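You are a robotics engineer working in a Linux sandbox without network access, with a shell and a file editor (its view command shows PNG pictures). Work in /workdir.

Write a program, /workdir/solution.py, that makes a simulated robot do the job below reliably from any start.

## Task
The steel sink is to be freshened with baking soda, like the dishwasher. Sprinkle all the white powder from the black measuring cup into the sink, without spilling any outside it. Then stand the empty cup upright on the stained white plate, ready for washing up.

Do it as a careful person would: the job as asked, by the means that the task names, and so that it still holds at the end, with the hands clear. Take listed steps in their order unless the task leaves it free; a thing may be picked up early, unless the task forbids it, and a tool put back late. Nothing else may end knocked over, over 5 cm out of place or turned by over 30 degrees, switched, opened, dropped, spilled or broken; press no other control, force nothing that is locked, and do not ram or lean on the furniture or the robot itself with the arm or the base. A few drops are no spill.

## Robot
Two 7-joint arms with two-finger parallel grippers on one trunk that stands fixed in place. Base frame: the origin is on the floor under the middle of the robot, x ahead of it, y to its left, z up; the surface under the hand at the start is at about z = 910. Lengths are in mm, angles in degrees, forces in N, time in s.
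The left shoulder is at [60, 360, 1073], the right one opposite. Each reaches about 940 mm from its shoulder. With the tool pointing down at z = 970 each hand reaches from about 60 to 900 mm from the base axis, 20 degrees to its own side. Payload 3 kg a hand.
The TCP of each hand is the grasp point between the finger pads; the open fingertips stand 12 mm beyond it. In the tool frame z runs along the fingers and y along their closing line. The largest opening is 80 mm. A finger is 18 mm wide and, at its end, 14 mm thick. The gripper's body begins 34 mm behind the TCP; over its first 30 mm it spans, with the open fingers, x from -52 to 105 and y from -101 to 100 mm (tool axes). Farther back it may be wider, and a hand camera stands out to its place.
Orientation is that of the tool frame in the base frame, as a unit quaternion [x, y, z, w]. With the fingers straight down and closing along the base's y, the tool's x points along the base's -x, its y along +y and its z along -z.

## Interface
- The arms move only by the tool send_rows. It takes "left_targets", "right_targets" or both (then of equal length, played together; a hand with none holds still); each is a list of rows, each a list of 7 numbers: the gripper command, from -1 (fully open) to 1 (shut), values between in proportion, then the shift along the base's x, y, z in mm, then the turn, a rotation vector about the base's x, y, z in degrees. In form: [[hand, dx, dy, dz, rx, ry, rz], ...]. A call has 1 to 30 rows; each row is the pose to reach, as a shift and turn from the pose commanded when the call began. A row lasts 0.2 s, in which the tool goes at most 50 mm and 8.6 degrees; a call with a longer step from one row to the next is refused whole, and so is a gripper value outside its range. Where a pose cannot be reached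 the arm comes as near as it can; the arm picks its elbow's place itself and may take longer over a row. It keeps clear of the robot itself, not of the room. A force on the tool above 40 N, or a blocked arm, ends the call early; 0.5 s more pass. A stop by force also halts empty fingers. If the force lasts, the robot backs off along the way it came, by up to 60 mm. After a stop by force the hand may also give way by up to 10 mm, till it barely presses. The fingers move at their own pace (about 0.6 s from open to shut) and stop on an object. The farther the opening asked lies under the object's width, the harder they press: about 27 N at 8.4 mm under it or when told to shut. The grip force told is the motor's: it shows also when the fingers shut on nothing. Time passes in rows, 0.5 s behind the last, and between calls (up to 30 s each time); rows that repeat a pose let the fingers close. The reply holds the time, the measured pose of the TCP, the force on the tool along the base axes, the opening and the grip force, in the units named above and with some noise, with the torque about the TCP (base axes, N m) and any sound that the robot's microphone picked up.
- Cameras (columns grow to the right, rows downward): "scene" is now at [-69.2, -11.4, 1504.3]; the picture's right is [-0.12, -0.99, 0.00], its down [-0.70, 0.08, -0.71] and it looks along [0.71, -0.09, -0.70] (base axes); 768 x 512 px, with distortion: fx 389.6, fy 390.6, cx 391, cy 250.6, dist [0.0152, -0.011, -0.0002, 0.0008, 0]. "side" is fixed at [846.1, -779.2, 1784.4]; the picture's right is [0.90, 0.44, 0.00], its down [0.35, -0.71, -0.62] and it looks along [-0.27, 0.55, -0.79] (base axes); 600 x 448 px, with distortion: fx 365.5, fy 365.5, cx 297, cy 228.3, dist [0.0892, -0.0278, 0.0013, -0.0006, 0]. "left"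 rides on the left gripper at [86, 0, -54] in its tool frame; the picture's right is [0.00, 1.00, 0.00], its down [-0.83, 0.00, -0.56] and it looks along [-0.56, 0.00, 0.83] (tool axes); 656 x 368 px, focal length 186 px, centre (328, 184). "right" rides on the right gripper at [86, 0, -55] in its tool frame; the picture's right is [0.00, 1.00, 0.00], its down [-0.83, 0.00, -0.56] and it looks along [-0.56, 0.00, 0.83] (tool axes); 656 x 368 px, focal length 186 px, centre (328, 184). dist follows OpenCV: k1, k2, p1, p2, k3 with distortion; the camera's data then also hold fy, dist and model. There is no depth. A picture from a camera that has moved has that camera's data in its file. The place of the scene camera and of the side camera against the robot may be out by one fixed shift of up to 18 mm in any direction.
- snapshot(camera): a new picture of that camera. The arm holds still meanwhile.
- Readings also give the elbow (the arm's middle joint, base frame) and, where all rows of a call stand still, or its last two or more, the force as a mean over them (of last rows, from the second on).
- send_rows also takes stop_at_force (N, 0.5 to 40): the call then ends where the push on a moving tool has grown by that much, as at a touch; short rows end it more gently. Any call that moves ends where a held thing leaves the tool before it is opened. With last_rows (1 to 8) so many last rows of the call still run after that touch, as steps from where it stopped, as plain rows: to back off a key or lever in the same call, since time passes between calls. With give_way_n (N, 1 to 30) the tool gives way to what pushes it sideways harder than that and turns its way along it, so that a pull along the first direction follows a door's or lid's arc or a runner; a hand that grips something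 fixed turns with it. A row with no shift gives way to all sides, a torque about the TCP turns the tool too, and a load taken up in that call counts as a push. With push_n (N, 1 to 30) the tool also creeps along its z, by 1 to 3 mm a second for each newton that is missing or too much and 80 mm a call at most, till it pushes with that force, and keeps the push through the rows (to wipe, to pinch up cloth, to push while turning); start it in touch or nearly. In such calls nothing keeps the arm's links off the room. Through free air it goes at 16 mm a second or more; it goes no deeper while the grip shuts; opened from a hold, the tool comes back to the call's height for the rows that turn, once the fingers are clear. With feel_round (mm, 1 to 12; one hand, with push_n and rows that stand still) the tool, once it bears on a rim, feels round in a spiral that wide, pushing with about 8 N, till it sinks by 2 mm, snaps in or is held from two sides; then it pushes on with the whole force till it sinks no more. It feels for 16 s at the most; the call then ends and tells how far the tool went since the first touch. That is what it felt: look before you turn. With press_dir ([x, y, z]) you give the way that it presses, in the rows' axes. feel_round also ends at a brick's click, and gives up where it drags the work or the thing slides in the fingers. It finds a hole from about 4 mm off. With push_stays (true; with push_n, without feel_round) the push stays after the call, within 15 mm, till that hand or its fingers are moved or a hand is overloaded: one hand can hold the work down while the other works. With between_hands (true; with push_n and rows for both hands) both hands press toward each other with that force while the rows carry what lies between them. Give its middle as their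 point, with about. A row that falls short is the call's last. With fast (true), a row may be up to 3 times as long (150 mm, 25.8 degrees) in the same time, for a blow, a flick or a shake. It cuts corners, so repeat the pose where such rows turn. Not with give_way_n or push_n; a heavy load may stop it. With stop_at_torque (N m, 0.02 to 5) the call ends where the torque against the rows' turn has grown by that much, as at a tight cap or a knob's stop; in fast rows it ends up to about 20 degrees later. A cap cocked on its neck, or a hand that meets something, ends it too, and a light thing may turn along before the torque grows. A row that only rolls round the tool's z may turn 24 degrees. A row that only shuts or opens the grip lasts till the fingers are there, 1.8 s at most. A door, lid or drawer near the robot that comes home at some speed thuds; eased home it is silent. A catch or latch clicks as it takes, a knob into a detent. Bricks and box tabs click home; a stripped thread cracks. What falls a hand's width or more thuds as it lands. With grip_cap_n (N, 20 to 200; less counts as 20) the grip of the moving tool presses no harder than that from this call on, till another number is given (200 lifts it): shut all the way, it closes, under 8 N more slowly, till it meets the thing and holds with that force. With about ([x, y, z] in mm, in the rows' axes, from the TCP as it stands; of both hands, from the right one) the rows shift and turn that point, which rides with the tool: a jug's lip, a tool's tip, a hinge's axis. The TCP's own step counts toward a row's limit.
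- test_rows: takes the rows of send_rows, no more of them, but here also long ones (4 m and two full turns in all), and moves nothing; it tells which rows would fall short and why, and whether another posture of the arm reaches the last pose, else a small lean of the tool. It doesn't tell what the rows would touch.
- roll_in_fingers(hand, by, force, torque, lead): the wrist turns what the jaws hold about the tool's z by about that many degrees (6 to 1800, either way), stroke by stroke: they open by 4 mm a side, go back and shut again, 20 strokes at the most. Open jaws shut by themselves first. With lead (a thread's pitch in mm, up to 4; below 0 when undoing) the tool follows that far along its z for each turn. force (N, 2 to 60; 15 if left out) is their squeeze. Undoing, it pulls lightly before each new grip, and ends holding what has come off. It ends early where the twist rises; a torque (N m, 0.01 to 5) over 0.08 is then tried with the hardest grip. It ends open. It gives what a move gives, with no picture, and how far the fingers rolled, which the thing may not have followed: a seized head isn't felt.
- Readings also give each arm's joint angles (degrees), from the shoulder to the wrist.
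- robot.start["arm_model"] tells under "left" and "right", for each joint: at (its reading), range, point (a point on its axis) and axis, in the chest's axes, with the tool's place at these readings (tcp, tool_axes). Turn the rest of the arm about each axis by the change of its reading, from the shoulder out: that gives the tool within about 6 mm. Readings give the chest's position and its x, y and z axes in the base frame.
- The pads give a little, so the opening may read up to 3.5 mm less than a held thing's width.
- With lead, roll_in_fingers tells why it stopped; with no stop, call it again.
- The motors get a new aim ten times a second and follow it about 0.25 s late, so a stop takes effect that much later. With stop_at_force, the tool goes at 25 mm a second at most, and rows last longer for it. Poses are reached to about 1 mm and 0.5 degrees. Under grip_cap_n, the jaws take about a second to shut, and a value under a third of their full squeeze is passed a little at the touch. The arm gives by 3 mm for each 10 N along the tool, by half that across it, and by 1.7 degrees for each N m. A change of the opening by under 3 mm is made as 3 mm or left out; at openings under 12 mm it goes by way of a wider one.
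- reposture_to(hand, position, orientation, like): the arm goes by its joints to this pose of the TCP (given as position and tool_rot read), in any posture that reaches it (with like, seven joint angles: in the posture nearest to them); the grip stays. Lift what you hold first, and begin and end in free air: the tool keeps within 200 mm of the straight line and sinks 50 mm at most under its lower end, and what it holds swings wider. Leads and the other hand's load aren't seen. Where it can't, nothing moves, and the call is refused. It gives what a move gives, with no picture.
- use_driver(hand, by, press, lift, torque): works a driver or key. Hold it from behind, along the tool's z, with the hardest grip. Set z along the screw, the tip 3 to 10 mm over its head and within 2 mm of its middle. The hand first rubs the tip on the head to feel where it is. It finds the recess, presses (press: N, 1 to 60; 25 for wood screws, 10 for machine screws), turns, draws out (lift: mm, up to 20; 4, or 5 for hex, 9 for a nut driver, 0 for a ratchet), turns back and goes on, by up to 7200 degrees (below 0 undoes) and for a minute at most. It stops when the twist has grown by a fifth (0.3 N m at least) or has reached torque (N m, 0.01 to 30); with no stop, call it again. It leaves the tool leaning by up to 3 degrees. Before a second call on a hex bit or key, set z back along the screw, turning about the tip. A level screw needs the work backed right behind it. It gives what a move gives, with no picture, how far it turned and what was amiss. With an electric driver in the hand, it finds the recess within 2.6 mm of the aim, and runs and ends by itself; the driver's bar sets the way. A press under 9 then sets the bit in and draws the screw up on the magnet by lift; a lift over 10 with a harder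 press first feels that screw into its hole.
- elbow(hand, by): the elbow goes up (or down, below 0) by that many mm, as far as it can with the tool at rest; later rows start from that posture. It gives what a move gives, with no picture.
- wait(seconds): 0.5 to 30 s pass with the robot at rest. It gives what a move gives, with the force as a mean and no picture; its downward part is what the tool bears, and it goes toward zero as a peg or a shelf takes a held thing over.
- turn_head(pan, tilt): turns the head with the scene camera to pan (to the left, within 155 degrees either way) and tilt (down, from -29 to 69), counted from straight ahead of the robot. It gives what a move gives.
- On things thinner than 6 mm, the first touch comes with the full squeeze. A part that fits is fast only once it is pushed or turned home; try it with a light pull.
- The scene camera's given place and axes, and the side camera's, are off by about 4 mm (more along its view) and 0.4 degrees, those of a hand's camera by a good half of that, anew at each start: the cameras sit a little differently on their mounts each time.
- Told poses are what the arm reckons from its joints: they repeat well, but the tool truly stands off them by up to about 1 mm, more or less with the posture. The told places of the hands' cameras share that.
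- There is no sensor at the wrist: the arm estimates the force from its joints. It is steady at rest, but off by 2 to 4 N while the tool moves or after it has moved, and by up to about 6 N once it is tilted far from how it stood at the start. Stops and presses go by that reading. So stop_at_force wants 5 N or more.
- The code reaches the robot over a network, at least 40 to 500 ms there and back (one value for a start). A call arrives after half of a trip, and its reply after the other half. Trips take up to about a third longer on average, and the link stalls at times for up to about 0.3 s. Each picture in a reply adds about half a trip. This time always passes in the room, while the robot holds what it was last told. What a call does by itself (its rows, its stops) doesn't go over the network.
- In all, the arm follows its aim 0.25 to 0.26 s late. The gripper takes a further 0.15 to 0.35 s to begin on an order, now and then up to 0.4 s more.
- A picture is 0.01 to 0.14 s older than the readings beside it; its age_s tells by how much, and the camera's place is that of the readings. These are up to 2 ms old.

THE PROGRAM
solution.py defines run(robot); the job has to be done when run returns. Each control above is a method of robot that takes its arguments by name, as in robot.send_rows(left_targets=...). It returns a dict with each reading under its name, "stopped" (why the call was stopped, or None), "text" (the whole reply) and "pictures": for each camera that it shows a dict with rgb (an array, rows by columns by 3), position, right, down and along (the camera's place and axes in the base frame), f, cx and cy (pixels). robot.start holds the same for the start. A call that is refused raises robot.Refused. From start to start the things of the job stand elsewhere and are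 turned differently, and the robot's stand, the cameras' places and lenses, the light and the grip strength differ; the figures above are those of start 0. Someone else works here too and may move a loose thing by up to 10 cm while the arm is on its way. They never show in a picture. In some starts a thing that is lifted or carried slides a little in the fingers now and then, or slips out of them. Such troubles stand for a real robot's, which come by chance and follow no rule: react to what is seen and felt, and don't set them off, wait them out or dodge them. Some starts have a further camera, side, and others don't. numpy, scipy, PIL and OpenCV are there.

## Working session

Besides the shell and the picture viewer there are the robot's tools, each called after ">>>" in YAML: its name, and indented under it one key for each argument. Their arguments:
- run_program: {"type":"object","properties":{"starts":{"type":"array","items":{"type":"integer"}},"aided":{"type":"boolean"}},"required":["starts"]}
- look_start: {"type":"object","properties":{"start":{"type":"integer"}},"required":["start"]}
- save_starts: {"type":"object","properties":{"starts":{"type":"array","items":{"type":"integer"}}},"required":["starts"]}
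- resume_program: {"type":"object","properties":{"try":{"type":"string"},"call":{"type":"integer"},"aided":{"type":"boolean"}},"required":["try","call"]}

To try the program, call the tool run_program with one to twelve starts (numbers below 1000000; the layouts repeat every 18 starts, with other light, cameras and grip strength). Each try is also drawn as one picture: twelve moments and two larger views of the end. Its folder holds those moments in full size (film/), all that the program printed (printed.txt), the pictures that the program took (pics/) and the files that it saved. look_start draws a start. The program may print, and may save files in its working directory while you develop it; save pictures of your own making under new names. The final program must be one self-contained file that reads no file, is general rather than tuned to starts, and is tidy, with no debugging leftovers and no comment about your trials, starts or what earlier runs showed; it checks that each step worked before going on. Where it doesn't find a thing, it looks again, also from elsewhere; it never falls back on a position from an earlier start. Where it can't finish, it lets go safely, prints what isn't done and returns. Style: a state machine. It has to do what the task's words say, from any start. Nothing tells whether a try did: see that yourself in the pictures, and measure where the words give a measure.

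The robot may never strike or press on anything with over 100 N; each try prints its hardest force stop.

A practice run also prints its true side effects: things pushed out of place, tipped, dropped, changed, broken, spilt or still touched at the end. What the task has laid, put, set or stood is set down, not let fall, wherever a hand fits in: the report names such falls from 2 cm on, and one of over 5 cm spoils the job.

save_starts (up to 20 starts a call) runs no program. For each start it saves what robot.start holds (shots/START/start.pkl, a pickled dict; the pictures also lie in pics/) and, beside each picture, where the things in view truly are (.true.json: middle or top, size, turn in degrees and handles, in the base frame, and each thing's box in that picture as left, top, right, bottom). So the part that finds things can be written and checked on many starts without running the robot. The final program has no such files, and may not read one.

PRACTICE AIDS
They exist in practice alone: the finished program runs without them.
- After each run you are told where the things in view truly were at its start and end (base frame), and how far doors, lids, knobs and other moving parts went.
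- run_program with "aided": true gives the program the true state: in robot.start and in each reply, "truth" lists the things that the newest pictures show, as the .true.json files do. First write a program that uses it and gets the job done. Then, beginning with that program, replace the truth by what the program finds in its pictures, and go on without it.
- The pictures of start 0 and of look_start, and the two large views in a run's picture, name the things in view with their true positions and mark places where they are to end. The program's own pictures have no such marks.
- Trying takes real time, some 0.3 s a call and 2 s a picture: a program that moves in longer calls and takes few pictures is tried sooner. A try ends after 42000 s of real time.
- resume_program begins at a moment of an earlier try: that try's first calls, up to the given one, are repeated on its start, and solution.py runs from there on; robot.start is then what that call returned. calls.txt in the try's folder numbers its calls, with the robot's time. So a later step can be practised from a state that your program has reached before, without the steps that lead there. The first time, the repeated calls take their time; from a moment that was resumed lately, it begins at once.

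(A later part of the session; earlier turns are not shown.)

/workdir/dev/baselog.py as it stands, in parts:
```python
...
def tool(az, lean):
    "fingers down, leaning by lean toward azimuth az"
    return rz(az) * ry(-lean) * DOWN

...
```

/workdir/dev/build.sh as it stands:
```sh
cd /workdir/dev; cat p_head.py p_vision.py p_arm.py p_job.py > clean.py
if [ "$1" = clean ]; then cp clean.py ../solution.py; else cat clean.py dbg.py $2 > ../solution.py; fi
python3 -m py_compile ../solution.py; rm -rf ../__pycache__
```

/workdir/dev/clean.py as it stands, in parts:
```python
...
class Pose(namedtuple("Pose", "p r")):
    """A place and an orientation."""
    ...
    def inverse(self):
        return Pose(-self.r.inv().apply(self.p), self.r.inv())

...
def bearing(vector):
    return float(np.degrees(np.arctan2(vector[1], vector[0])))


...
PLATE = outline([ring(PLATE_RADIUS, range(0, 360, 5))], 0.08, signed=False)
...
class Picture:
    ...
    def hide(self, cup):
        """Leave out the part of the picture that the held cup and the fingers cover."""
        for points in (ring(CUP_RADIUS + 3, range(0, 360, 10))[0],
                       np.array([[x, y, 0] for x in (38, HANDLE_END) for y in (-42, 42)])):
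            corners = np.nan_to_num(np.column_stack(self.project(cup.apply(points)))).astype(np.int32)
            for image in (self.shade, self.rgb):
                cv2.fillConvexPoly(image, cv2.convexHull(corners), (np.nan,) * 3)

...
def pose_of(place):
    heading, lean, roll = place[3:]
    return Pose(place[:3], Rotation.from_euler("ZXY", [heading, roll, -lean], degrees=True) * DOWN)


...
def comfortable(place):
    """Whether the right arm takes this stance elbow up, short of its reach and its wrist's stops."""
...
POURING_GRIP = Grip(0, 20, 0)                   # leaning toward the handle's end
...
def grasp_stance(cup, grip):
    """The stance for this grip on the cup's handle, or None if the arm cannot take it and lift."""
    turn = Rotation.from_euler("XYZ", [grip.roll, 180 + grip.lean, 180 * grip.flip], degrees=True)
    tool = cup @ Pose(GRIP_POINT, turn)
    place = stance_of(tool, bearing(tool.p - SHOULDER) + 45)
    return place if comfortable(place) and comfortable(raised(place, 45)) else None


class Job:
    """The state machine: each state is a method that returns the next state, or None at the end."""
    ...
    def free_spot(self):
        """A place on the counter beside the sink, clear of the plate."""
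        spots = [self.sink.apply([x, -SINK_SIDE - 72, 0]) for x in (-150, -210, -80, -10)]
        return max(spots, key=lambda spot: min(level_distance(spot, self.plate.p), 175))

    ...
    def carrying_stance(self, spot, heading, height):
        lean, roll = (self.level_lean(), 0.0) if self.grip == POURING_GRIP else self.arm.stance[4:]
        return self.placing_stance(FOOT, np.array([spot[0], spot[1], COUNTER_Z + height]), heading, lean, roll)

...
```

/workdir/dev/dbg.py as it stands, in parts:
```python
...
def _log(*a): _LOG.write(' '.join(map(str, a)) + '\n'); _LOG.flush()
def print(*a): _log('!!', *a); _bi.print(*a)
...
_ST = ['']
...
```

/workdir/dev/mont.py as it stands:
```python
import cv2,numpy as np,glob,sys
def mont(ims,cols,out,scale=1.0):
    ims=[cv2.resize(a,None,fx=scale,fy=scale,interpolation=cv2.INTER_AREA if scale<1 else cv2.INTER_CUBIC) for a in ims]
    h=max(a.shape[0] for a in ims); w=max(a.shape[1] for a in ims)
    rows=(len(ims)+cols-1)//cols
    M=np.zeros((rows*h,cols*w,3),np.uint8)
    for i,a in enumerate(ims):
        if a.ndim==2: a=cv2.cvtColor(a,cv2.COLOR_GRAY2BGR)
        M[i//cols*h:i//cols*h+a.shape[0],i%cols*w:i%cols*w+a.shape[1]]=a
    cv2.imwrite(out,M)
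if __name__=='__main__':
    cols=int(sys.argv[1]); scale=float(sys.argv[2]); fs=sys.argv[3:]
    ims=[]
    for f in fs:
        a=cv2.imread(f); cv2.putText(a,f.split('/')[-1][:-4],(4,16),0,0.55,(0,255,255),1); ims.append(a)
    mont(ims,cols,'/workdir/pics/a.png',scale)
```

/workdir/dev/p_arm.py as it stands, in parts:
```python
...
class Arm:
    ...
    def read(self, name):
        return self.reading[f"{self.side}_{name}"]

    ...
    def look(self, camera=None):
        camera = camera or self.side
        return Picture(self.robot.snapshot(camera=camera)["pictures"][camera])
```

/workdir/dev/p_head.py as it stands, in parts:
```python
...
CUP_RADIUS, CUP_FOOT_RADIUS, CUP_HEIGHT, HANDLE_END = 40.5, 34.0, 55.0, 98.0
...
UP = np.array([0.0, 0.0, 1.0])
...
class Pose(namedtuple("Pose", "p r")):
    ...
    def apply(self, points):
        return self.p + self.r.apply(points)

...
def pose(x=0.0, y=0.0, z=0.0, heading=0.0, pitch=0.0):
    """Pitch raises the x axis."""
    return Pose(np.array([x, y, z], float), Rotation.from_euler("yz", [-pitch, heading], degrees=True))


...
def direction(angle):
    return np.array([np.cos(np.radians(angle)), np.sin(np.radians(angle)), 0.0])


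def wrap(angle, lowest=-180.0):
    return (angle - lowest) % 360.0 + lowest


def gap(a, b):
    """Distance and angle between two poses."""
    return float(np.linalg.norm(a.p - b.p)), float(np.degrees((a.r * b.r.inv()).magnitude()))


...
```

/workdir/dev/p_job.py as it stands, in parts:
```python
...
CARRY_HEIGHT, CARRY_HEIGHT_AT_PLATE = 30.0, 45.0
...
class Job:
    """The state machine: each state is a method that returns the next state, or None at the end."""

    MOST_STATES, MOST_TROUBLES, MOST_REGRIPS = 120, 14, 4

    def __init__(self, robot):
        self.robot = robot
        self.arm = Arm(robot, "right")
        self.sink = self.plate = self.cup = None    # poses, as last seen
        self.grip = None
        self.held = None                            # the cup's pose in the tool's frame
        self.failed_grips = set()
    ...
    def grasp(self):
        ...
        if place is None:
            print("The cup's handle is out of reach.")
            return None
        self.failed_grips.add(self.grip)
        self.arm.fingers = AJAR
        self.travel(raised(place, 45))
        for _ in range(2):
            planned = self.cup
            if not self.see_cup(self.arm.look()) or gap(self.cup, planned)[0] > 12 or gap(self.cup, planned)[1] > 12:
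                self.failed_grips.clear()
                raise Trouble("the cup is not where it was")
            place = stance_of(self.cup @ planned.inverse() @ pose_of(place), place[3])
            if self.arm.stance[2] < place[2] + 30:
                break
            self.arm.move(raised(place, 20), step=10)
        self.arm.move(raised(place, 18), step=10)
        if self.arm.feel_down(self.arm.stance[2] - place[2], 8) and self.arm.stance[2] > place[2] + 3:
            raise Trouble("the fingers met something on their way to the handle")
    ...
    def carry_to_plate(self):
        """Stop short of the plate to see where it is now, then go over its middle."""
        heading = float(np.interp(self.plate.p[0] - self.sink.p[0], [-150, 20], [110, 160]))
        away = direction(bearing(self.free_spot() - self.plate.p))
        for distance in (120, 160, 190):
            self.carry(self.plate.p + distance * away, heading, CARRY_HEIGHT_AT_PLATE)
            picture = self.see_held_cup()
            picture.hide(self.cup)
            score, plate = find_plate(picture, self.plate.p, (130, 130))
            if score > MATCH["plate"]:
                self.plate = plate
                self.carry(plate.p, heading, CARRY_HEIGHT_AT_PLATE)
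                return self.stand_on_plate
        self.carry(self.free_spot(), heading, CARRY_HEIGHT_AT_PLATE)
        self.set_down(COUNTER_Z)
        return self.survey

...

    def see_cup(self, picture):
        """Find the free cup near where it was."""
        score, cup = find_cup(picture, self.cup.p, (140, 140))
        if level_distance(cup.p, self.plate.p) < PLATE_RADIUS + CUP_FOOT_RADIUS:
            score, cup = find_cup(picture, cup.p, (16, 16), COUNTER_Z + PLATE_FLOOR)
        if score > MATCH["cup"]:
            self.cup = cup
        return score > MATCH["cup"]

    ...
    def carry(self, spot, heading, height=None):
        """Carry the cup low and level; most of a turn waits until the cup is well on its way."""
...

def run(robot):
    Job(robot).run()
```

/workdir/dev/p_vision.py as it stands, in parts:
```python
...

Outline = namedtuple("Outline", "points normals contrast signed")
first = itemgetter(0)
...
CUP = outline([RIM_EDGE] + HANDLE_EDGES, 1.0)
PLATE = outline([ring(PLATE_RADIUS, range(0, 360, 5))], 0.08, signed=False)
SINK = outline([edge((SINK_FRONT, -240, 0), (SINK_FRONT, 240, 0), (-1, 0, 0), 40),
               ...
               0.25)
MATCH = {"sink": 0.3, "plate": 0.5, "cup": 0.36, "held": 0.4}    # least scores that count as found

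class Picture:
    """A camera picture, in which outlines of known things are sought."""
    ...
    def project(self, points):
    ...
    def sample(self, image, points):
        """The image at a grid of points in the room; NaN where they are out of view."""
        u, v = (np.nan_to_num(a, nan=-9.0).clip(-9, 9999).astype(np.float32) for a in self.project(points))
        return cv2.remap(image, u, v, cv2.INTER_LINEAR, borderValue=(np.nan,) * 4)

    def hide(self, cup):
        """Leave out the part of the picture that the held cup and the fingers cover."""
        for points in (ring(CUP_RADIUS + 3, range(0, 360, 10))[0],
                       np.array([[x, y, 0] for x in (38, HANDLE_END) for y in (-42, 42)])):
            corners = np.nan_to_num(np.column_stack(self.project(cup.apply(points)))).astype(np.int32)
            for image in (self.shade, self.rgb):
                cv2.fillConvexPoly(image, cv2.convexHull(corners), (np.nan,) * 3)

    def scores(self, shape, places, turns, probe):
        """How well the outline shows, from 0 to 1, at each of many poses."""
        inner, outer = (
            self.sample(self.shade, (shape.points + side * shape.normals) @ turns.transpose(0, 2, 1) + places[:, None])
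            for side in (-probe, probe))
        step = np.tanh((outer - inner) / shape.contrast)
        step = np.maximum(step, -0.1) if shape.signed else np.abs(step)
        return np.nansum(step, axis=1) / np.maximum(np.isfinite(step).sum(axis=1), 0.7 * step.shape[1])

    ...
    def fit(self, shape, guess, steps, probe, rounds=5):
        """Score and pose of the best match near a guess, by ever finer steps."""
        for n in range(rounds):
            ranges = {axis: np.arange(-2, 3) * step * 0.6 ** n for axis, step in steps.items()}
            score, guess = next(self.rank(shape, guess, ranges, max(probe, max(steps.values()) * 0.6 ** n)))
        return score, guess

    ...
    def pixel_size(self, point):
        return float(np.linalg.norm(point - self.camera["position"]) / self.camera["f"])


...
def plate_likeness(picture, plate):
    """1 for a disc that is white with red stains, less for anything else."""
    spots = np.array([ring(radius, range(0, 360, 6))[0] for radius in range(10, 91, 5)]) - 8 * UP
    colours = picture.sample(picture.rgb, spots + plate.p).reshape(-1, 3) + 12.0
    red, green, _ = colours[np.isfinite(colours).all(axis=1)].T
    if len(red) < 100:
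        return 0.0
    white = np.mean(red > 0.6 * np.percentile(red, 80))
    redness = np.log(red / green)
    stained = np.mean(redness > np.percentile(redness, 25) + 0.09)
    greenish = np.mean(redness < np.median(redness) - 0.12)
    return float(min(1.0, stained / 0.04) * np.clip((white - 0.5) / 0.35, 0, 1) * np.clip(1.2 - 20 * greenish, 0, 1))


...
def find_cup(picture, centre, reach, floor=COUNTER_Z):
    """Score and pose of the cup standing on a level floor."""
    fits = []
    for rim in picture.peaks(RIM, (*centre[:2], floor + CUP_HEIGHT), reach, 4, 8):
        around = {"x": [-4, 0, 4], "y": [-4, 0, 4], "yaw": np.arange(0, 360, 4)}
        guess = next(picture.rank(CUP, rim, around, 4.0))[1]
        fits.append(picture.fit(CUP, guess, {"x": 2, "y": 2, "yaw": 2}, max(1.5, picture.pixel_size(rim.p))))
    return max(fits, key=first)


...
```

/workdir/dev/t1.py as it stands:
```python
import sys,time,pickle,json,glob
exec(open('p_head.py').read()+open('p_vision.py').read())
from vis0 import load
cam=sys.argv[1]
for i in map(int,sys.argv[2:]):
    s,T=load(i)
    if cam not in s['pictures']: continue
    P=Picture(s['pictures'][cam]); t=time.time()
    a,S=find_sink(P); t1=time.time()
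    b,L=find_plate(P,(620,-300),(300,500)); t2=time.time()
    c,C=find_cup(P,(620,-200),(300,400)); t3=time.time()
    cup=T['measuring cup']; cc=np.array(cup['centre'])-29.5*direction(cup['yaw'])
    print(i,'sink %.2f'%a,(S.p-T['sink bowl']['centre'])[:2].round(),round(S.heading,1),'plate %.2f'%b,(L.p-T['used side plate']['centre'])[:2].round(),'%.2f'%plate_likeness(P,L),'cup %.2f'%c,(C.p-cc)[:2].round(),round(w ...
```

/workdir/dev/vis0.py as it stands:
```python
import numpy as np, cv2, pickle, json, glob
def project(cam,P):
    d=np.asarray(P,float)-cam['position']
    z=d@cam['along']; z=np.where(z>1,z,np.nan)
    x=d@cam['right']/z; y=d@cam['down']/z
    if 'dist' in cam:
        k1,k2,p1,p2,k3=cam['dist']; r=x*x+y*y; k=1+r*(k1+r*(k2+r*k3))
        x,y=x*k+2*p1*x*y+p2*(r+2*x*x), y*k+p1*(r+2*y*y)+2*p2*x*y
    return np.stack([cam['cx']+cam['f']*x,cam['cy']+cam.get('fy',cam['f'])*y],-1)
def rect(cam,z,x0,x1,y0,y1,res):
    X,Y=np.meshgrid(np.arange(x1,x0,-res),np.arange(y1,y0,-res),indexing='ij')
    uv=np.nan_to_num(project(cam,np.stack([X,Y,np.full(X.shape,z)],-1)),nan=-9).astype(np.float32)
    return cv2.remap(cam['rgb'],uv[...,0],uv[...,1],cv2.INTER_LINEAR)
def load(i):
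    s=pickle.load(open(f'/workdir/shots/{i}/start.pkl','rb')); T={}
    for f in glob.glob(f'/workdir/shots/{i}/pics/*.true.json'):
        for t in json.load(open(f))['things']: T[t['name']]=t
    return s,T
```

```bash
cd /workdir/dev && python3 - <<'E'
s=open('p_vision.py').read()
old=s[s.index('Outline = namedtuple'):s.index('PLATE = outline')]
new='''Outline = namedtuple("Outline", "points normals drops contrast signed")
first = itemgetter(0)


def circle(radius, angles=range(0, 360, 6)):
    return radius * np.array([direction(angle) for angle in angles])


def ring(radius, angles, taper=0.0, height=0.0):
    """The rim of a round thing, with the way from each point down its wall."""
    normals = circle(1.0, angles)
    return radius * normals, normals, -taper * normals - height * UP


def edge(start, end, normal, count):
    return np.linspace(start, end, count), np.tile(np.array(normal, float), (count, 1)), np.zeros((count, 3))


def outline(parts, contrast, signed=True):
    """Edge points with outward normals; a signed outline is darker inside than outside."""
    return Outline(*(np.vstack(column) for column in zip(*parts)), contrast, signed)


RIM_EDGE = ring(CUP_RADIUS, range(24, 337, 8), CUP_RADIUS - CUP_FOOT_RADIUS, CUP_HEIGHT)
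HANDLE_EDGES = [edge((47, s * 11.4, -1.5), (90, s * 9.8, -1.5), (0, s, 0), 12) for s in (-1, 1)]
HANDLE_EDGES.append(edge((HANDLE_END, -3, -1.5), (HANDLE_END, 3, -1.5), (1, 0, 0), 5))
RIM = outline([RIM_EDGE], 1.0)
CUP = outline([RIM_EDGE] + HANDLE_EDGES, 1.0)
'''
s=s.replace(old,new)
s=s.replace('''        inner, outer = (
            self.sample(self.shade, (shape.points + side * shape.normals) @ turns.transpose(0, 2, 1) + places[:, None])
            for side in (-probe, probe))
''','''        eyes = np.einsum("nij,ni->nj", turns, self.camera["position"] - places)
        walls = np.cross(shape.drops, np.cross(UP, shape.normals))
        wall_shows = eyes @ walls.T > np.sum(shape.points * walls, axis=1)
        points = shape.points + wall_shows[..., None] * shape.drops
        inner, outer = (
            self.sample(self.shade, (points + side * shape.normals) @ turns.transpose(0, 2, 1) + places[:, None])
            for side in (-probe, probe))
''')
s=s.replace('''        for points in (ring(CUP_RADIUS + 3, range(0, 360, 10))[0],
                       np.array(''','''        for points in (circle(CUP_RADIUS + 3),
                       np.array(''')
s=s.replace('ring(radius, range(0, 360, 6))[0] for','circle(radius) for')
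open('p_vision.py','w').write(s)
E
(python3 t1.py right 0 1 2 3 4 5 6 7 8 9 10 11 12 13 14 15 16 17 > /tmp/r.txt & python3 t1.py scene 0 1 2 3 4 5 6 7 8 9 10 11 12 13 14 15 16 17 > /tmp/s.txt; wait); paste <(sed 's/.*cup/cup/' /tmp/r.txt) <(sed 's/.*cup/cup/' /tmp/s.txt)
cat > t5.py <<'E'
import sys,pickle,time
exec(open('p_head.py').read()+open('p_vision.py').read())
for a in sys.argv[1:]:
    r,ii=a.split(':'); S=pickle.load(open(f'/workdir/runs/{r}/shots.pkl','rb'))
    for i in map(int,ii.split(',')):
        s=S[i]; P=Picture(s['cam']); cup=s['truth']['measuring cup']; cc=np.array(cup['centre'])-29.5*direction(cup['yaw'])
        c,C=find_cup(P,cc+[20,-13,0],(140,140))
        print(r,i,s['tag'],'cup %.2f'%c,(C.p-cc)[:2].round(1),round(wrap(C.heading-cup['yaw']),1))
E
python3 t5.py 006_start1:0,1,2,3,5,6 006_start2:1,2,3,5,6,8,9 006_start0:1,2,3,18,19
```

```text
cup 0.52 [2. 4.] 0 t 0.4 0.9 0.3	cup 0.46 [-15.  13.] 0 t 0.3 1.0 0.4
cup 0.39 [ 4. -0.] 0 t 0.2 0.9 0.4	cup 0.52 [-8.  2.] -1 t 0.3 1.0 0.5
cup 0.62 [-3.  3.] 0 t 0.2 1.1 0.4	cup 0.54 [-10.  -2.] -1 t 0.2 0.6 0.4
cup 0.59 [ 4. -1.] -1 t 0.4 0.9 0.5	cup 0.50 [-6.  7.] -1 t 0.2 0.7 0.5
cup 0.52 [ 2. -3.] 1 t 0.2 0.6 0.3	cup 0.55 [-8. -5.] 0 t 0.3 1.1 0.4
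cup 0.60 [1. 2.] 0 t 0.2 0.5 0.5	cup 0.42 [-7. -5.] -13 t 0.5 1.1 0.5
cup 0.45 [-1.  3.] 3 t 0.3 0.6 0.5	cup 0.51 [-15.   6.] 0 t 0.2 0.9 0.6
cup 0.50 [-5.  1.] 0 t 0.4 0.8 0.4	cup 0.41 [-20.   8.] -15 t 0.3 1.0 0.4
cup 0.61 [0. 0.] 0 t 0.3 0.5 0.3	cup 0.54 [-1.  7.] 1 t 0.4 1.0 0.6
cup 0.54 [1. 1.] 0 t 0.2 0.9 0.4	cup 0.42 [-28.   4.] 2 t 0.5 0.9 0.6
cup 0.55 [0. 2.] 0 t 0.2 0.8 0.5	cup 0.43 [-9. -6.] 0 t 0.3 0.6 0.6
cup 0.53 [-3.  1.] 0 t 0.4 0.9 0.6	cup 0.46 [-18.   2.] 0 t 0.4 0.7 0.4
cup 0.38 [0. 1.] 0 t 0.2 0.6 0.4	cup 0.51 [-17.   7.] -2 t 0.3 0.8 0.5
cup 0.55 [-0.  3.] -1 t 0.4 0.8 0.6	cup 0.52 [-10.  -8.] 1 t 0.4 0.8 0.5
cup 0.52 [0. 0.] 0 t 0.2 0.8 0.4	cup 0.50 [-24.   4.] 0 t 0.3 0.9 0.4
cup 0.68 [-1. -5.] 0 t 0.3 0.5 0.3	cup 0.49 [-9. -5.] 1 t 0.5 0.8 0.4
cup 0.67 [ 2. -1.] 0 t 0.3 0.9 0.3	cup 0.60 [ 0. -5.] -1 t 0.2 0.6 0.4
cup 0.56 [-0.  0.] 0 t 0.2 0.6 0.5	cup 0.56 [-6.  7.] -1 t 0.2 0.6 0.4
006_start1 0 survey cup 0.64 [ 4.1 -1.6] -0.3
006_start1 1 inspect cup 0.57 [ 2.1 -0.6] -0.1
006_start1 2 grasp cup 0.35 [8.2 4.5] -1.4
006_start1 3 grasp cup 0.30 [11.9  8.2] -2.0
006_start1 5 grasp cup 0.36 [8.2 5.5] -1.2
006_start1 6 grasp cup 0.30 [ 1.  -0.5] -0.5
006_start2 1 inspect cup 0.69 [-2.5  2.3] -0.0
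006_start2 2 grasp cup 0.52 [-3.2 -0.5] 0.1
006_start2 3 grasp cup 0.49 [-3.3 -0.2] -0.2
006_start2 5 grasp cup 0.56 [-3.5 -0.6] -0.2
006_start2 6 grasp cup 0.50 [-2.9 -1. ] 0.0
006_start2 8 grasp cup 0.83 [ 1.1 -2.8] 0.1
006_start2 9 grasp cup 0.83 [ 0.9 -2.5] 0.3
006_start0 1 inspect cup 0.65 [2.2 2.7] 0.5
006_start0 2 grasp cup 0.80 [-3.4  3.9] 0.1
006_start0 3 grasp cup 0.80 [-3.6  3.8] 0.0
006_start0 18 grasp cup 0.67 [-0.5 20.3] 0.1
006_start0 19 inspect cup 0.72 [-4.2  4.4] 0.6
```

```bash
cd /workdir/dev && cat > t6.py <<'E'
import sys,pickle,time
exec(open('p_head.py').read()+open('p_vision.py').read())
from mont import mont
ims=[]
for a in sys.argv[1:]:
    r,ii=a.split(':'); S=pickle.load(open(f'/workdir/runs/{r}/shots.pkl','rb'))
    for i in map(int,ii.split(',')):
        s=S[i]; P=Picture(s['cam']); cup=s['truth']['measuring cup']; cc=np.array(cup['centre'])-29.5*direction(cup['yaw'])
        c,C=find_cup(P,cc+[20,-13,0],(140,140))
        T=pose(cc[0],cc[1],965,cup['yaw'])
        im=cv2.resize(np.asarray(s['cam']['rgb'],np.uint8)[...,::-1],None,fx=3,fy=3,interpolation=cv2.INTER_CUBIC)
        for X,col in ((C,(0,0,255)),(T,(0,255,0))):
            for pts in (CUP.points,CUP.points+CUP.drops):
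                u,v=P.project(X.apply(pts))
                for a_,b_ in zip(u,v): cv2.circle(im,(int(3*a_+1),int(3*b_+1)),1,col,-1)
        u,v=P.project(T.apply([[20,0,-10]])); u=int(3*u[0]); v=int(np.clip(3*v[0],300,804))
        ims.append(im[v-300:v+300,u-300:u+300])
mont(ims,3,'/workdir/pics/a.png',0.8)
E
python3 t6.py 006_start1:2,3 006_start2:2
```

```text
(no output)
```

View /workdir/pics/a.png

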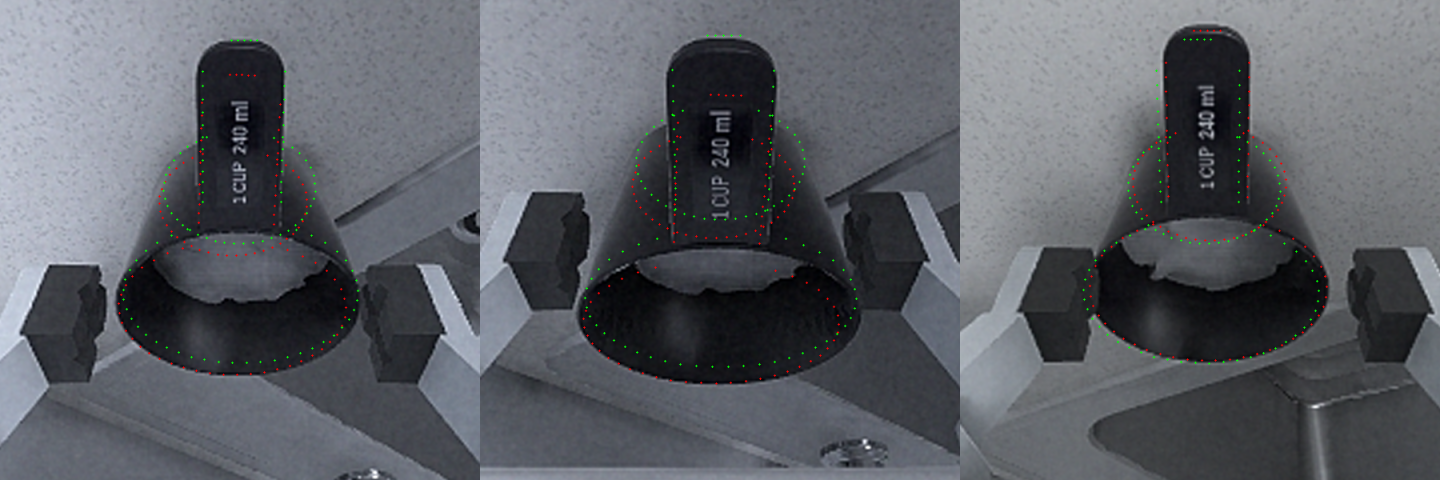

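```bash
cd /workdir/dev && python3 - <<'E'
s=open('p_vision.py').read()
s=s.replace('''        fits.append(picture.fit(CUP, guess, {"x": 2, "y": 2, "yaw": 2}, max(1.5, picture.pixel_size(rim.p))))
    return max(fits, key=first)
''','''        fits.append(picture.fit(CUP, guess, {"x": 2, "y": 2, "z": 0.9, "yaw": 2}, max(1.5, picture.pixel_size(rim.p))))
    score, cup = max(fits, key=first)
    return score, pose(*cup.p[:2], floor + CUP_HEIGHT, cup.heading)
''')
open('p_vision.py','w').write(s)
E
python3 t5.py 006_start1:0,1,2,3,5,6 006_start2:1,2,3,5,6,8,9 006_start0:1,2,3,18,19
(python3 t1.py right 0 1 2 3 4 5 6 7 8 9 10 11 12 13 14 15 16 17 > /tmp/r.txt & python3 t1.py scene 0 1 2 3 4 5 6 7 8 9 10 11 12 13 14 15 16 17 > /tmp/s.txt; wait); paste <(sed 's/.*cup/cup/' /tmp/r.txt) <(sed 's/.*cup/cup/' /tmp/s.txt)
```

```text
006_start1 0 survey cup 0.64 [ 4.5 -1.5] -0.3
006_start1 1 inspect cup 0.64 [-0.2 -0.6] 0.0
006_start1 2 grasp cup 0.48 [ 1.7 -0. ] -0.4
006_start1 3 grasp cup 0.39 [2.7 2.2] -0.6
006_start1 5 grasp cup 0.48 [1.5 0.5] 0.0
006_start1 6 grasp cup 0.37 [3.1 2. ] 0.3
006_start2 1 inspect cup 0.69 [-2.1  2.3] -0.1
006_start2 2 grasp cup 0.54 [-4.4 -2.5] 0.5
006_start2 3 grasp cup 0.52 [-4.6 -2.9] -0.5
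006_start2 5 grasp cup 0.56 [-3.8 -0.8] 0.0
006_start2 6 grasp cup 0.53 [-4.3 -3.2] -0.0
006_start2 8 grasp cup 0.84 [ 1.3 -2.7] 0.0
006_start2 9 grasp cup 0.85 [ 0.9 -2.6] 0.0
006_start0 1 inspect cup 0.65 [1.5 2.7] 0.4
006_start0 2 grasp cup 0.83 [-3.2  3.6] 0.0
006_start0 3 grasp cup 0.85 [-3.4  3.7] 0.0
006_start0 18 grasp cup 0.71 [ 0.2 21.7] 0.5
006_start0 19 inspect cup 0.72 [-4.4  4.5] 0.6
cup 0.52 [3. 6.] 0 t 0.3 0.9 0.6	cup 0.47 [-10.  12.] -1 t 0.4 1.0 0.7
cup 0.40 [ 1. -2.] 0 t 0.2 0.8 0.7	cup 0.53 [-3.  2.] -1 t 0.5 0.7 0.6
cup 0.62 [-1.  4.] 0 t 0.3 0.8 0.7	cup 0.57 [-5. -3.] -1 t 0.3 0.8 0.7
cup 0.59 [ 4. -1.] -1 t 0.2 0.6 0.6	cup 0.52 [-1.  6.] -1 t 0.4 0.7 0.8
cup 0.53 [ 2. -1.] 0 t 0.3 0.6 0.8	cup 0.57 [-3. -7.] 0 t 0.3 0.6 0.7
cup 0.61 [3. 5.] 1 t 0.2 0.7 0.6	cup 0.43 [-0. -5.] -13 t 0.3 0.8 0.7
cup 0.48 [1. 4.] 1 t 0.3 0.6 0.5	cup 0.52 [-9.  5.] 0 t 0.3 0.8 0.6
cup 0.51 [-0.  2.] 0 t 0.2 0.9 0.5	cup 0.42 [-13.   6.] 11 t 0.3 0.7 0.7
cup 0.61 [1. 1.] 0 t 0.3 0.9 0.5	cup 0.56 [4. 7.] 1 t 0.3 1.1 0.6
cup 0.55 [5. 3.] 0 t 0.3 0.9 0.5	cup 0.45 [-22.   4.] 2 t 0.3 0.9 0.7
cup 0.55 [1. 3.] 0 t 0.2 0.7 0.6	cup 0.44 [-5. -6.] 0 t 0.3 0.7 0.7
cup 0.53 [-2.  2.] 0 t 0.2 0.7 0.7	cup 0.47 [-12.   1.] -1 t 0.4 0.7 0.8
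cup 0.38 [-4. -0.] 0 t 0.3 0.8 0.7	cup 0.52 [-12.   7.] -2 t 0.3 1.1 0.6
cup 0.55 [0. 4.] -1 t 0.3 0.6 0.6	cup 0.54 [-5. -9.] 1 t 0.3 0.9 0.7
cup 0.52 [2. 1.] 0 t 0.2 0.6 0.6	cup 0.51 [-18.   3.] 0 t 0.3 0.9 0.7
cup 0.68 [-1. -6.] 0 t 0.3 0.9 0.5	cup 0.50 [-6. -6.] 1 t 0.5 0.9 0.6
cup 0.67 [ 3. -0.] 0 t 0.2 0.9 0.7	cup 0.60 [-0. -5.] -1 t 0.2 0.6 0.6
cup 0.56 [0. 1.] 0 t 0.2 0.8 0.8	cup 0.57 [-2.  7.] -1 t 0.2 0.6 0.6
```

```bash
cd /workdir/dev && cat > t7.py <<'E'
import sys,pickle
exec(open('clean.py').read())
from vis0 import load
class R: start={}
cam=Pose(np.array([86,0,-55.]),Rotation.identity())
for i in range(18):
    s,T=load(i); j=Job(R); j.sink=pose(*T['sink bowl']['centre'][:2],910); j.plate=pose(*T['used side plate']['centre'][:2],930)
    j.grip=POURING_GRIP; cup=pose(550,-100,965,160); j.held=pose_of(grasp_stance(cup,POURING_GRIP)).inverse()@cup
    away=bearing(j.free_spot()-j.plate.p); out=[]
    for d in (150,190):
        spot=j.plate.p+d*direction(away)
        hs=[h for h in np.arange(away+90,99,-10) if comfortable(j.carrying_stance(spot,h,45))]
        h=hs[0]; tool=pose_of(j.carrying_stance(spot,h,45))
        c=dict(rgb=np.ones((368,656,3))*100,position=tool.apply([86,0,-55]),right=tool.r.apply([0,1,0]),down=tool.r.apply([-.83,0,-.56]),along=tool.r.apply([-.56,0,.83]),f=186,cx=328,cy=184)
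        P=Picture(c); P.hide(tool@j.held)
        vis=[np.isfinite(P.sample(P.shade,(j.plate.p+sh+PLATE.points)[None])).mean() for sh in ([0,0,0],[90,0,0],[-90,0,0],[0,90,0],[0,-90,0])]
        out+=[d,int(h-away),np.round(vis,2)]
    hp=[h for h in (180,170,160,145,130,115,100) if comfortable(j.carrying_stance(j.plate.p,h,6))]
    print(i,j.plate.p[:2],int(j.plate.p[0]-j.sink.p[0]),int(away),*out,hp[0])
E
bash build.sh; python3 t7.py
```

```text
0 [ 625. -485.] -71 101 150 80 [0.57 0.39 0.69 0.4  0.47] 190 90 [0.72 0.36 0.92 0.51 0.49] 170
1 [ 488. -431.] -209 79 150 89 [0.76 0.35 0.82 0.5  0.5 ] 190 89 [0.71 0.42 0.86 0.61 0.44] 170
2 [ 556. -410.] -91 100 150 90 [0.76 0.42 0.65 0.44 0.61] 190 90 [0.71 0.36 0.9  0.51 0.49] 180
3 [ 559. -408.] -88 99 150 90 [0.76 0.43 0.65 0.47 0.61] 190 90 [0.71 0.38 0.92 0.51 0.49] 180
4 [ 651. -495.] -45 103 150 80 [0.57 0.39 0.68 0.39 0.49] 190 80 [0.53 0.31 0.96 0.42 0.4 ] 170
5 [ 638. -467.] -109 95 150 90 [0.76 0.38 0.68 0.43 0.6 ] 190 90 [0.71 0.36 0.94 0.54 0.47] 170
6 [ 633. -465.] -64 101 150 90 [0.75 0.42 0.64 0.46 0.6 ] 190 90 [0.72 0.36 0.89 0.51 0.49] 170
7 [ 575. -390.] -171 86 150 89 [0.75 0.35 0.75 0.53 0.54] 190 89 [0.71 0.39 1.   0.62 0.46] 180
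8 [ 563. -448.] -134 92 150 90 [0.75 0.35 0.69 0.46 0.58] 190 90 [0.71 0.38 0.97 0.54 0.46] 170
9 [ 523. -331.] -174 85 150 89 [0.76 0.35 0.75 0.53 0.54] 190 89 [0.71 0.39 1.   0.62 0.46] 180
10 [ 583. -451.] -64 103 150 90 [0.76 0.42 0.64 0.43 0.61] 190 90 [0.71 0.36 0.85 0.49 0.5 ] 170
11 [ 453. -363.] -194 81 150 90 [0.75 0.35 0.78 0.51 0.51] 190 90 [0.72 0.4  0.9  0.61 0.46] 130
12 [ 533. -422.] -164 87 150 89 [0.75 0.36 0.74 0.54 0.56] 190 89 [0.71 0.39 1.   0.62 0.46] 180
13 [ 631. -452.] -116 94 150 90 [0.76 0.38 0.68 0.43 0.58] 190 90 [0.71 0.38 0.94 0.53 0.47] 170
14 [ 568. -389.] -79 104 150 90 [0.76 0.42 0.64 0.43 0.61] 190 90 [0.71 0.36 0.85 0.49 0.5 ] 180
15 [ 488. -445.] -208 81 150 89 [0.75 0.33 0.81 0.51 0.51] 190 89 [0.71 0.4  0.89 0.61 0.44] 170
16 [ 576. -473.] -120 94 150 90 [0.76 0.38 0.68 0.43 0.58] 190 90 [0.71 0.38 0.94 0.53 0.47] 170
17 [ 481. -408.] -166 86 150 89 [0.75 0.35 0.74 0.53 0.54] 190 89 [0.72 0.39 1.   0.62 0.46] 145
```

```bash
cd /workdir/dev && python3 - <<'E'
s=open('p_vision.py').read()
s=s.replace('"points normals drops contrast signed")','"points normals drops contrast signed least_seen")')
s=s.replace('def outline(parts, contrast, signed=True):','def outline(parts, contrast, signed=True, least_seen=0.7):')
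s=s.replace('zip(*parts)), contrast, signed)','zip(*parts)), contrast, signed, least_seen)')
s=s.replace('0.08, signed=False)','0.08, signed=False, least_seen=0.45)')
s=s.replace('0.7 * step.shape[1]','shape.least_seen * step.shape[1]')
s=s.replace('''MATCH = {"sink": 0.3, "plate": 0.5, "cup": 0.36, "held": 0.4}    # least scores that count as found''','''MATCH = {"sink": 0.3, "plate": 0.5, "cup": 0.36, "same cup": 0.25, "held": 0.4}    # least scores that count''')
open('p_vision.py','w').write(s)
s=open('p_job.py').read()
s=s.replace('''        away = direction(bearing(self.free_spot() - self.plate.p))
        for distance in (120, 160, 190):
            self.carry(self.plate.p + distance * away, heading, CARRY_HEIGHT_AT_PLATE)
''','''        away = bearing(self.free_spot() - self.plate.p)
        for distance in (150, 195):
            spot = self.plate.p + distance * direction(away)
            sideways = (h for h in np.arange(away + 90, heading, -10)
                        if comfortable(self.carrying_stance(spot, h, CARRY_HEIGHT_AT_PLATE)))
            self.carry(spot, next(sideways, heading), CARRY_HEIGHT_AT_PLATE)
''')
s=s.replace('''            if not self.see_cup(self.arm.look()) or gap(self.cup, planned)[0] > 12 or gap(self.cup, planned)[1] > 12:
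''','''            if not self.see_cup(self.arm.look(), MATCH["same cup"]) or max(gap(self.cup, planned)) > 12:
''')
s=s.replace('''    def see_cup(self, picture):''','''    def see_cup(self, picture, least=MATCH["cup"]):''')
s=s.replace('''        if score > MATCH["cup"]:
            self.cup = cup
        return score > MATCH["cup"]''','''        if score > least:
            self.cup = cup
        return score > least''')
open('p_job.py','w').write(s)
s=open('dbg.py').read()
s=s.replace("def run(robot):","""_fit0 = Picture.fit
def _fit(self, shape, guess, steps, probe, rounds=5):
    r = _fit0(self, shape, guess, steps, probe, rounds)
    if _ST[0] == 'stand_on_plate' and shape is PLATE: _log('    ring %.2f' % r[0], r[1].p.round().astype(int).tolist(), _K.get('used side plate', {}).get('centre'))
    return r
Picture.fit = _fit
def run(robot):""")
open('dbg.py','w').write(s)
E
sed -i 's/MOST_STATES, MOST_TROUBLES, MOST_REGRIPS = 120, 14, 4/MOST_STATES, MOST_TROUBLES, MOST_REGRIPS = 60, 14, 4/' p_job.py; bash build.sh
```

```text
(no output)
```

>>> run_program:
  starts: [0,1,2,3,11,12]
  aided: true

```text
start 0: the program ran to its end; ended at 350 s after 211 calls; force stops 0; side effects: none; picture: runs/007_start0/film.png
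truly, at the start (base frame, mm): measuring cup middle [660.0, -98.0, 938.0], turned 140.0 degrees; sink bowl middle [696.0, 235.0, 752.0], turned -90.0 degrees; used side plate middle [625.0, -485.0, 920.0], turned -24.0 degrees; tap spout middle [852.0, 235.0, 1182.0], turned to 0.0 degrees (shut 0.0, open 60.0); measuring jug middle [850.0, -365.0, 982.0], turned -90.0 degrees
truly, at the end (base frame, mm): measuring cup middle [561.0, -479.0, 948.0], turned 127.0 degrees; sink bowl middle [696.0, 235.0, 752.0], turned -90.0 degrees; used side plate middle [625.0, -485.0, 920.0], turned -24.0 degrees; used fork middle [500.0, -700.0, 921.0], turned 0.0 degrees; used tumbler middle [680.0, -700.0, 956.0], turned -90.0 degrees; measuring jug middle [850.0, -365.0, 982.0], turned -90.0 degrees; top drawer middle [627.0, -494.0, 787.0], slid to 0.0 (shut 0.0, open 475.0); dish brush middle [800.0, -600.0, 930.0], turned -90.0 degrees; dishwasher plug middle [988.0, -470.0, 1130.0], turned -90.0 degrees
truly, parts that move: tap spout turns from 0 (shut) to 60 (open) degrees: 0 at the start, 0 to 0 on the way, 0 at the end; tap lever turns from 0 (shut) to 40 (open) degrees: 0 at the start, 0 to 0 on the way, 0 at the end; top drawer slides from 0 (shut) to 475 (open) mm: 0 at the start, 0 to 0 on the way, 0 at the end; second drawer slides from 0 (shut) to 475 (open) mm: 0 at the start, 0 to 0 on the way, 0 at the end; water valve turns from 0 (shut) to 90 (open) degrees: 0 at the start, 0 to 0 on the way, 0 at the end
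grasp: the fingers did not close on the handle
grasp: the fingers did not close on the handle
grasp: the cup is not where it was
grasp: the fingers did not close on the handle
grasp: the fingers did not close on the handle
grasp: the cup is not where it was
grasp: the fingers did not close on the handle
grasp: the fingers did not close on the handle
grasp: the cup is not where it was
grasp: the fingers did not close on the handle
grasp: the fingers did not close on the handle
grasp: the cup is not where it was
grasp: the fingers did not close on the handle
grasp: the fingers did not close on the handle
grasp: the cup is not where it was
Not done: the cup does not stand on the plate.

start 1: the program ran to its end; ended at 423 s after 239 calls; force stops 0; side effects: measuring cup was dropped, not set down; picture: runs/007_start1/film.png
truly, at the start (base frame, mm): measuring cup middle [762.0, -96.0, 938.0], turned -134.0 degrees; sink bowl middle [697.0, 235.0, 752.0], turned -90.0 degrees; used side plate middle [488.0, -431.0, 920.0], turned 97.0 degrees; tap spout middle [852.0, 235.0, 1182.0], turned to 0.0 degrees (shut 0.0, open 60.0); tap lever middle [930.0, 175.0, 982.0], turned to 0.0 degrees (shut 0.0, open 40.0); measuring jug middle [850.0, -365.0, 982.0], turned -90.0 degrees
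truly, at the end (base frame, mm): measuring cup middle [487.0, -378.0, 945.0], turned 93.0 degrees; sink bowl middle [697.0, 235.0, 752.0], turned -90.0 degrees; used side plate middle [488.0, -431.0, 920.0], turned 97.0 degrees; used fork middle [500.0, -700.0, 921.0], turned 0.0 degrees; top drawer middle [626.0, -494.0, 787.0], slid to 0.0 (shut 0.0, open 475.0); used tumbler middle [680.0, -700.0, 956.0], turned -90.0 degrees; measuring jug middle [850.0, -365.0, 982.0], turned -90.0 degrees; dish brush middle [800.0, -600.0, 930.0], turned -90.0 degrees
truly, parts that move: tap spout turns from 0 (shut) to 60 (open) degrees: 0 at the start, 0 to 0 on the way, 0 at the end; tap lever turns from 0 (shut) to 40 (open) degrees: 0 at the start, 0 to 0 on the way, 0 at the end; top drawer slides from 0 (shut) to 475 (open) mm: 0 at the start, 0 to 0 on the way, 0 at the end; second drawer slides from 0 (shut) to 475 (open) mm: 0 at the start, 0 to 0 on the way, 0 at the end
grasp: the fingers did not close on the handle
grasp: the fingers did not close on the handle
grasp: the cup is not where it was
grasp: the fingers did not close on the handle
grasp: the fingers did not close on the handle
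grasp: the fingers did not close on the handle
grasp: the cup is not where it was
grasp: the fingers did not close on the handle
grasp: the fingers did not close on the handle
grasp: the cup is not where it was
grasp: the fingers did not close on the handle
Not done: the cup does not stand on the plate.

start 2: the program ran to its end; ended at 380 s after 232 calls; force stops 0; side effects: none; picture: runs/007_start2/film.png
truly, at the start (base frame, mm): measuring cup middle [590.0, -166.0, 938.0], turned -123.0 degrees; sink bowl middle [647.0, 235.0, 752.0], turned -90.0 degrees; used side plate middle [556.0, -410.0, 920.0], turned 102.0 degrees; tap spout middle [802.0, 235.0, 1182.0], turned to 0.0 degrees (shut 0.0, open 60.0); tap lever middle [880.0, 175.0, 982.0], turned to 0.0 degrees (shut 0.0, open 40.0)
truly, at the end (base frame, mm): measuring cup middle [495.0, -384.0, 948.0], turned 131.0 degrees; sink bowl middle [647.0, 235.0, 752.0], turned -90.0 degrees; used side plate middle [556.0, -410.0, 920.0], turned 102.0 degrees; measuring jug middle [800.0, -365.0, 982.0], turned -90.0 degrees; top drawer middle [577.0, -494.0, 787.0], slid to 0.0 (shut 0.0, open 475.0); used fork middle [450.0, -700.0, 921.0], turned 0.0 degrees; used tumbler middle [630.0, -700.0, 956.0], turned -90.0 degrees; dish brush middle [750.0, -600.0, 930.0], turned -90.0 degrees; dishwasher plug middle [938.0, -470.0, 1130.0], turned -90.0 degrees; dishwasher cord middle [880.0, -590.0, 944.0]
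truly, parts that move: tap spout turns from 0 (shut) to 60 (open) degrees: 0 at the start, 0 to 0 on the way, 0 at the end; tap lever turns from 0 (shut) to 40 (open) degrees: 0 at the start, 0 to 0 on the way, 0 at the end; top drawer slides from 0 (shut) to 475 (open) mm: 0 at the start, 0 to 0 on the way, 0 at the end; second drawer slides from 0 (shut) to 475 (open) mm: 0 at the start, 0 to 0 on the way, 0 at the end; water valve turns from 0 (shut) to 90 (open) degrees: 0 at the start, 0 to 0 on the way, 0 at the end
grasp: the fingers did not close on the handle
grasp: the fingers did not close on the handle
grasp: the cup is not where it was
grasp: the fingers did not close on the handle
grasp: the fingers did not close on the handle
grasp: the cup is not where it was
grasp: the fingers did not close on the handle
grasp: the fingers did not close on the handle
grasp: the cup is not where it was
grasp: the fingers did not close on the handle
grasp: the fingers did not close on the handle
grasp: the cup is not where it was
grasp: the fingers did not close on the handle
Not done: the cup does not stand on the plate.

start 3: the program ran to its end; ended at 174 s after 101 calls; force stops 0; side effects: measuring cup tipped; measuring cup was dropped, not set down; picture: runs/007_start3/film.png
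truly, at the start (base frame, mm): measuring cup middle [545.0, -62.0, 938.0], turned -66.0 degrees; sink bowl middle [647.0, 285.0, 752.0], turned -90.0 degrees; used side plate middle [559.0, -408.0, 920.0], turned 122.0 degrees; tap spout middle [802.0, 285.0, 1182.0], turned to 0.0 degrees (shut 0.0, open 60.0); tap lever middle [880.0, 225.0, 982.0], turned to 0.0 degrees (shut 0.0, open 40.0); measuring jug middle [800.0, -315.0, 982.0], turned -90.0 degrees; dishwasher plug middle [938.0, -420.0, 1130.0], turned -90.0 degrees
truly, at the end (base frame, mm): measuring cup middle [482.0, -383.0, 944.0], turned 150.0 degrees; sink bowl middle [647.0, 285.0, 752.0], turned -90.0 degrees; used side plate middle [559.0, -408.0, 920.0], turned 122.0 degrees
truly, parts that move: tap spout turns from 0 (shut) to 60 (open) degrees: 0 at the start, 0 to 0 on the way, 0 at the end; tap lever turns from 0 (shut) to 40 (open) degrees: 0 at the start, 0 to 0 on the way, 0 at the end; top drawer slides from 0 (shut) to 475 (open) mm: 0 at the start, 0 to 0 on the way, 0 at the end; second drawer slides from 0 (shut) to 475 (open) mm: 0 at the start, 0 to 0 on the way, 0 at the end; water valve turns from 0 (shut) to 90 (open) degrees: 0 at the start, 0 to 0 on the way, 0 at the end
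grasp: the fingers did not close on the handle
Not found: cup
Not done: the cup does not stand on the plate.

start 11: the program ran to its end; ended at 349 s after 220 calls; force stops 0; side effects: none; picture: runs/007_start11/film.png
truly, at the start (base frame, mm): measuring cup middle [643.0, -86.0, 938.0], turned -118.0 degrees; sink bowl middle [647.0, 285.0, 752.0], turned -90.0 degrees; used side plate middle [453.0, -363.0, 920.0], turned -57.0 degrees; tap spout middle [802.0, 285.0, 1182.0], turned to 0.0 degrees (shut 0.0, open 60.0); measuring jug middle [800.0, -315.0, 982.0], turned -90.0 degrees; tap lever middle [880.0, 225.0, 982.0], turned to 0.0 degrees (shut 0.0, open 40.0); dishwasher plug middle [938.0, -420.0, 1130.0], turned -90.0 degrees
truly, at the end (base frame, mm): measuring cup middle [396.0, -343.0, 947.0], turned 118.0 degrees; sink bowl middle [647.0, 285.0, 752.0], turned -90.0 degrees; used side plate middle [453.0, -363.0, 920.0], turned -57.0 degrees; used fork middle [450.0, -650.0, 921.0], turned 0.0 degrees; top drawer middle [576.0, -444.0, 787.0], slid to 0.0 (shut 0.0, open 475.0); used tumbler middle [630.0, -650.0, 956.0], turned -90.0 degrees; measuring jug middle [800.0, -315.0, 982.0], turned -90.0 degrees; dish brush middle [750.0, -550.0, 930.0], turned -90.0 degrees
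truly, parts that move: tap spout turns from 0 (shut) to 60 (open) degrees: 0 at the start, 0 to 0 on the way, 0 at the end; tap lever turns from 0 (shut) to 40 (open) degrees: 0 at the start, 0 to 0 on the way, 0 at the end; top drawer slides from 0 (shut) to 475 (open) mm: 0 at the start, 0 to 0 on the way, 0 at the end; second drawer slides from 0 (shut) to 475 (open) mm: 0 at the start, 0 to 0 on the way, 0 at the end
stand_on_plate: the plate is not where it was
grasp: the cup is not where it was
carry_to_plate: the cup slipped out of the fingers
stand_on_plate: the plate is not where it was
grasp: the fingers did not close on the handle
Not done: the cup does not stand on the plate.

start 12: the program ran to its end; ended at 452 s after 233 calls; force stops 0; side effects: none; picture: runs/007_start12/film.png
truly, at the start (base frame, mm): measuring cup middle [771.0, -46.0, 938.0], turned -118.0 degrees; sink bowl middle [697.0, 285.0, 752.0], turned -90.0 degrees; used side plate middle [533.0, -422.0, 920.0], turned -38.0 degrees; tap spout middle [852.0, 285.0, 1182.0], turned to 0.0 degrees (shut 0.0, open 60.0); measuring jug middle [850.0, -315.0, 982.0], turned -90.0 degrees
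truly, at the end (base frame, mm): measuring cup middle [511.0, -385.0, 944.0], turned 110.0 degrees; sink bowl middle [697.0, 285.0, 752.0], turned -90.0 degrees; used side plate middle [533.0, -422.0, 920.0], turned -38.0 degrees; used fork middle [500.0, -650.0, 921.0], turned 0.0 degrees; top drawer middle [626.0, -444.0, 787.0], slid to 0.0 (shut 0.0, open 475.0); measuring jug middle [850.0, -315.0, 982.0], turned -90.0 degrees; used tumbler middle [680.0, -650.0, 956.0], turned -90.0 degrees; dish brush middle [800.0, -550.0, 930.0], turned -90.0 degrees
truly, parts that move: tap spout turns from 0 (shut) to 60 (open) degrees: 0 at the start, 0 to 0 on the way, 0 at the end; tap lever turns from 0 (shut) to 40 (open) degrees: 0 at the start, 0 to 0 on the way, 0 at the end; top drawer slides from 0 (shut) to 475 (open) mm: 0 at the start, 0 to 0 on the way, 0 at the end; second drawer slides from 0 (shut) to 475 (open) mm: 0 at the start, 0 to 0 on the way, 0 at the end
grasp: the fingers did not close on the handle
grasp: the fingers did not close on the handle
grasp: the fingers did not close on the handle
grasp: the cup is not where it was
grasp: the fingers did not close on the handle
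grasp: the fingers did not close on the handle
grasp: the cup is not where it was
grasp: the fingers did not close on the handle
grasp: the fingers did not close on the handle
grasp: the cup is not where it was
grasp: the fingers did not close on the handle
grasp: the fingers did not close on the handle
grasp: the cup is not where it was
Not done: the cup does not stand on the plate.
```

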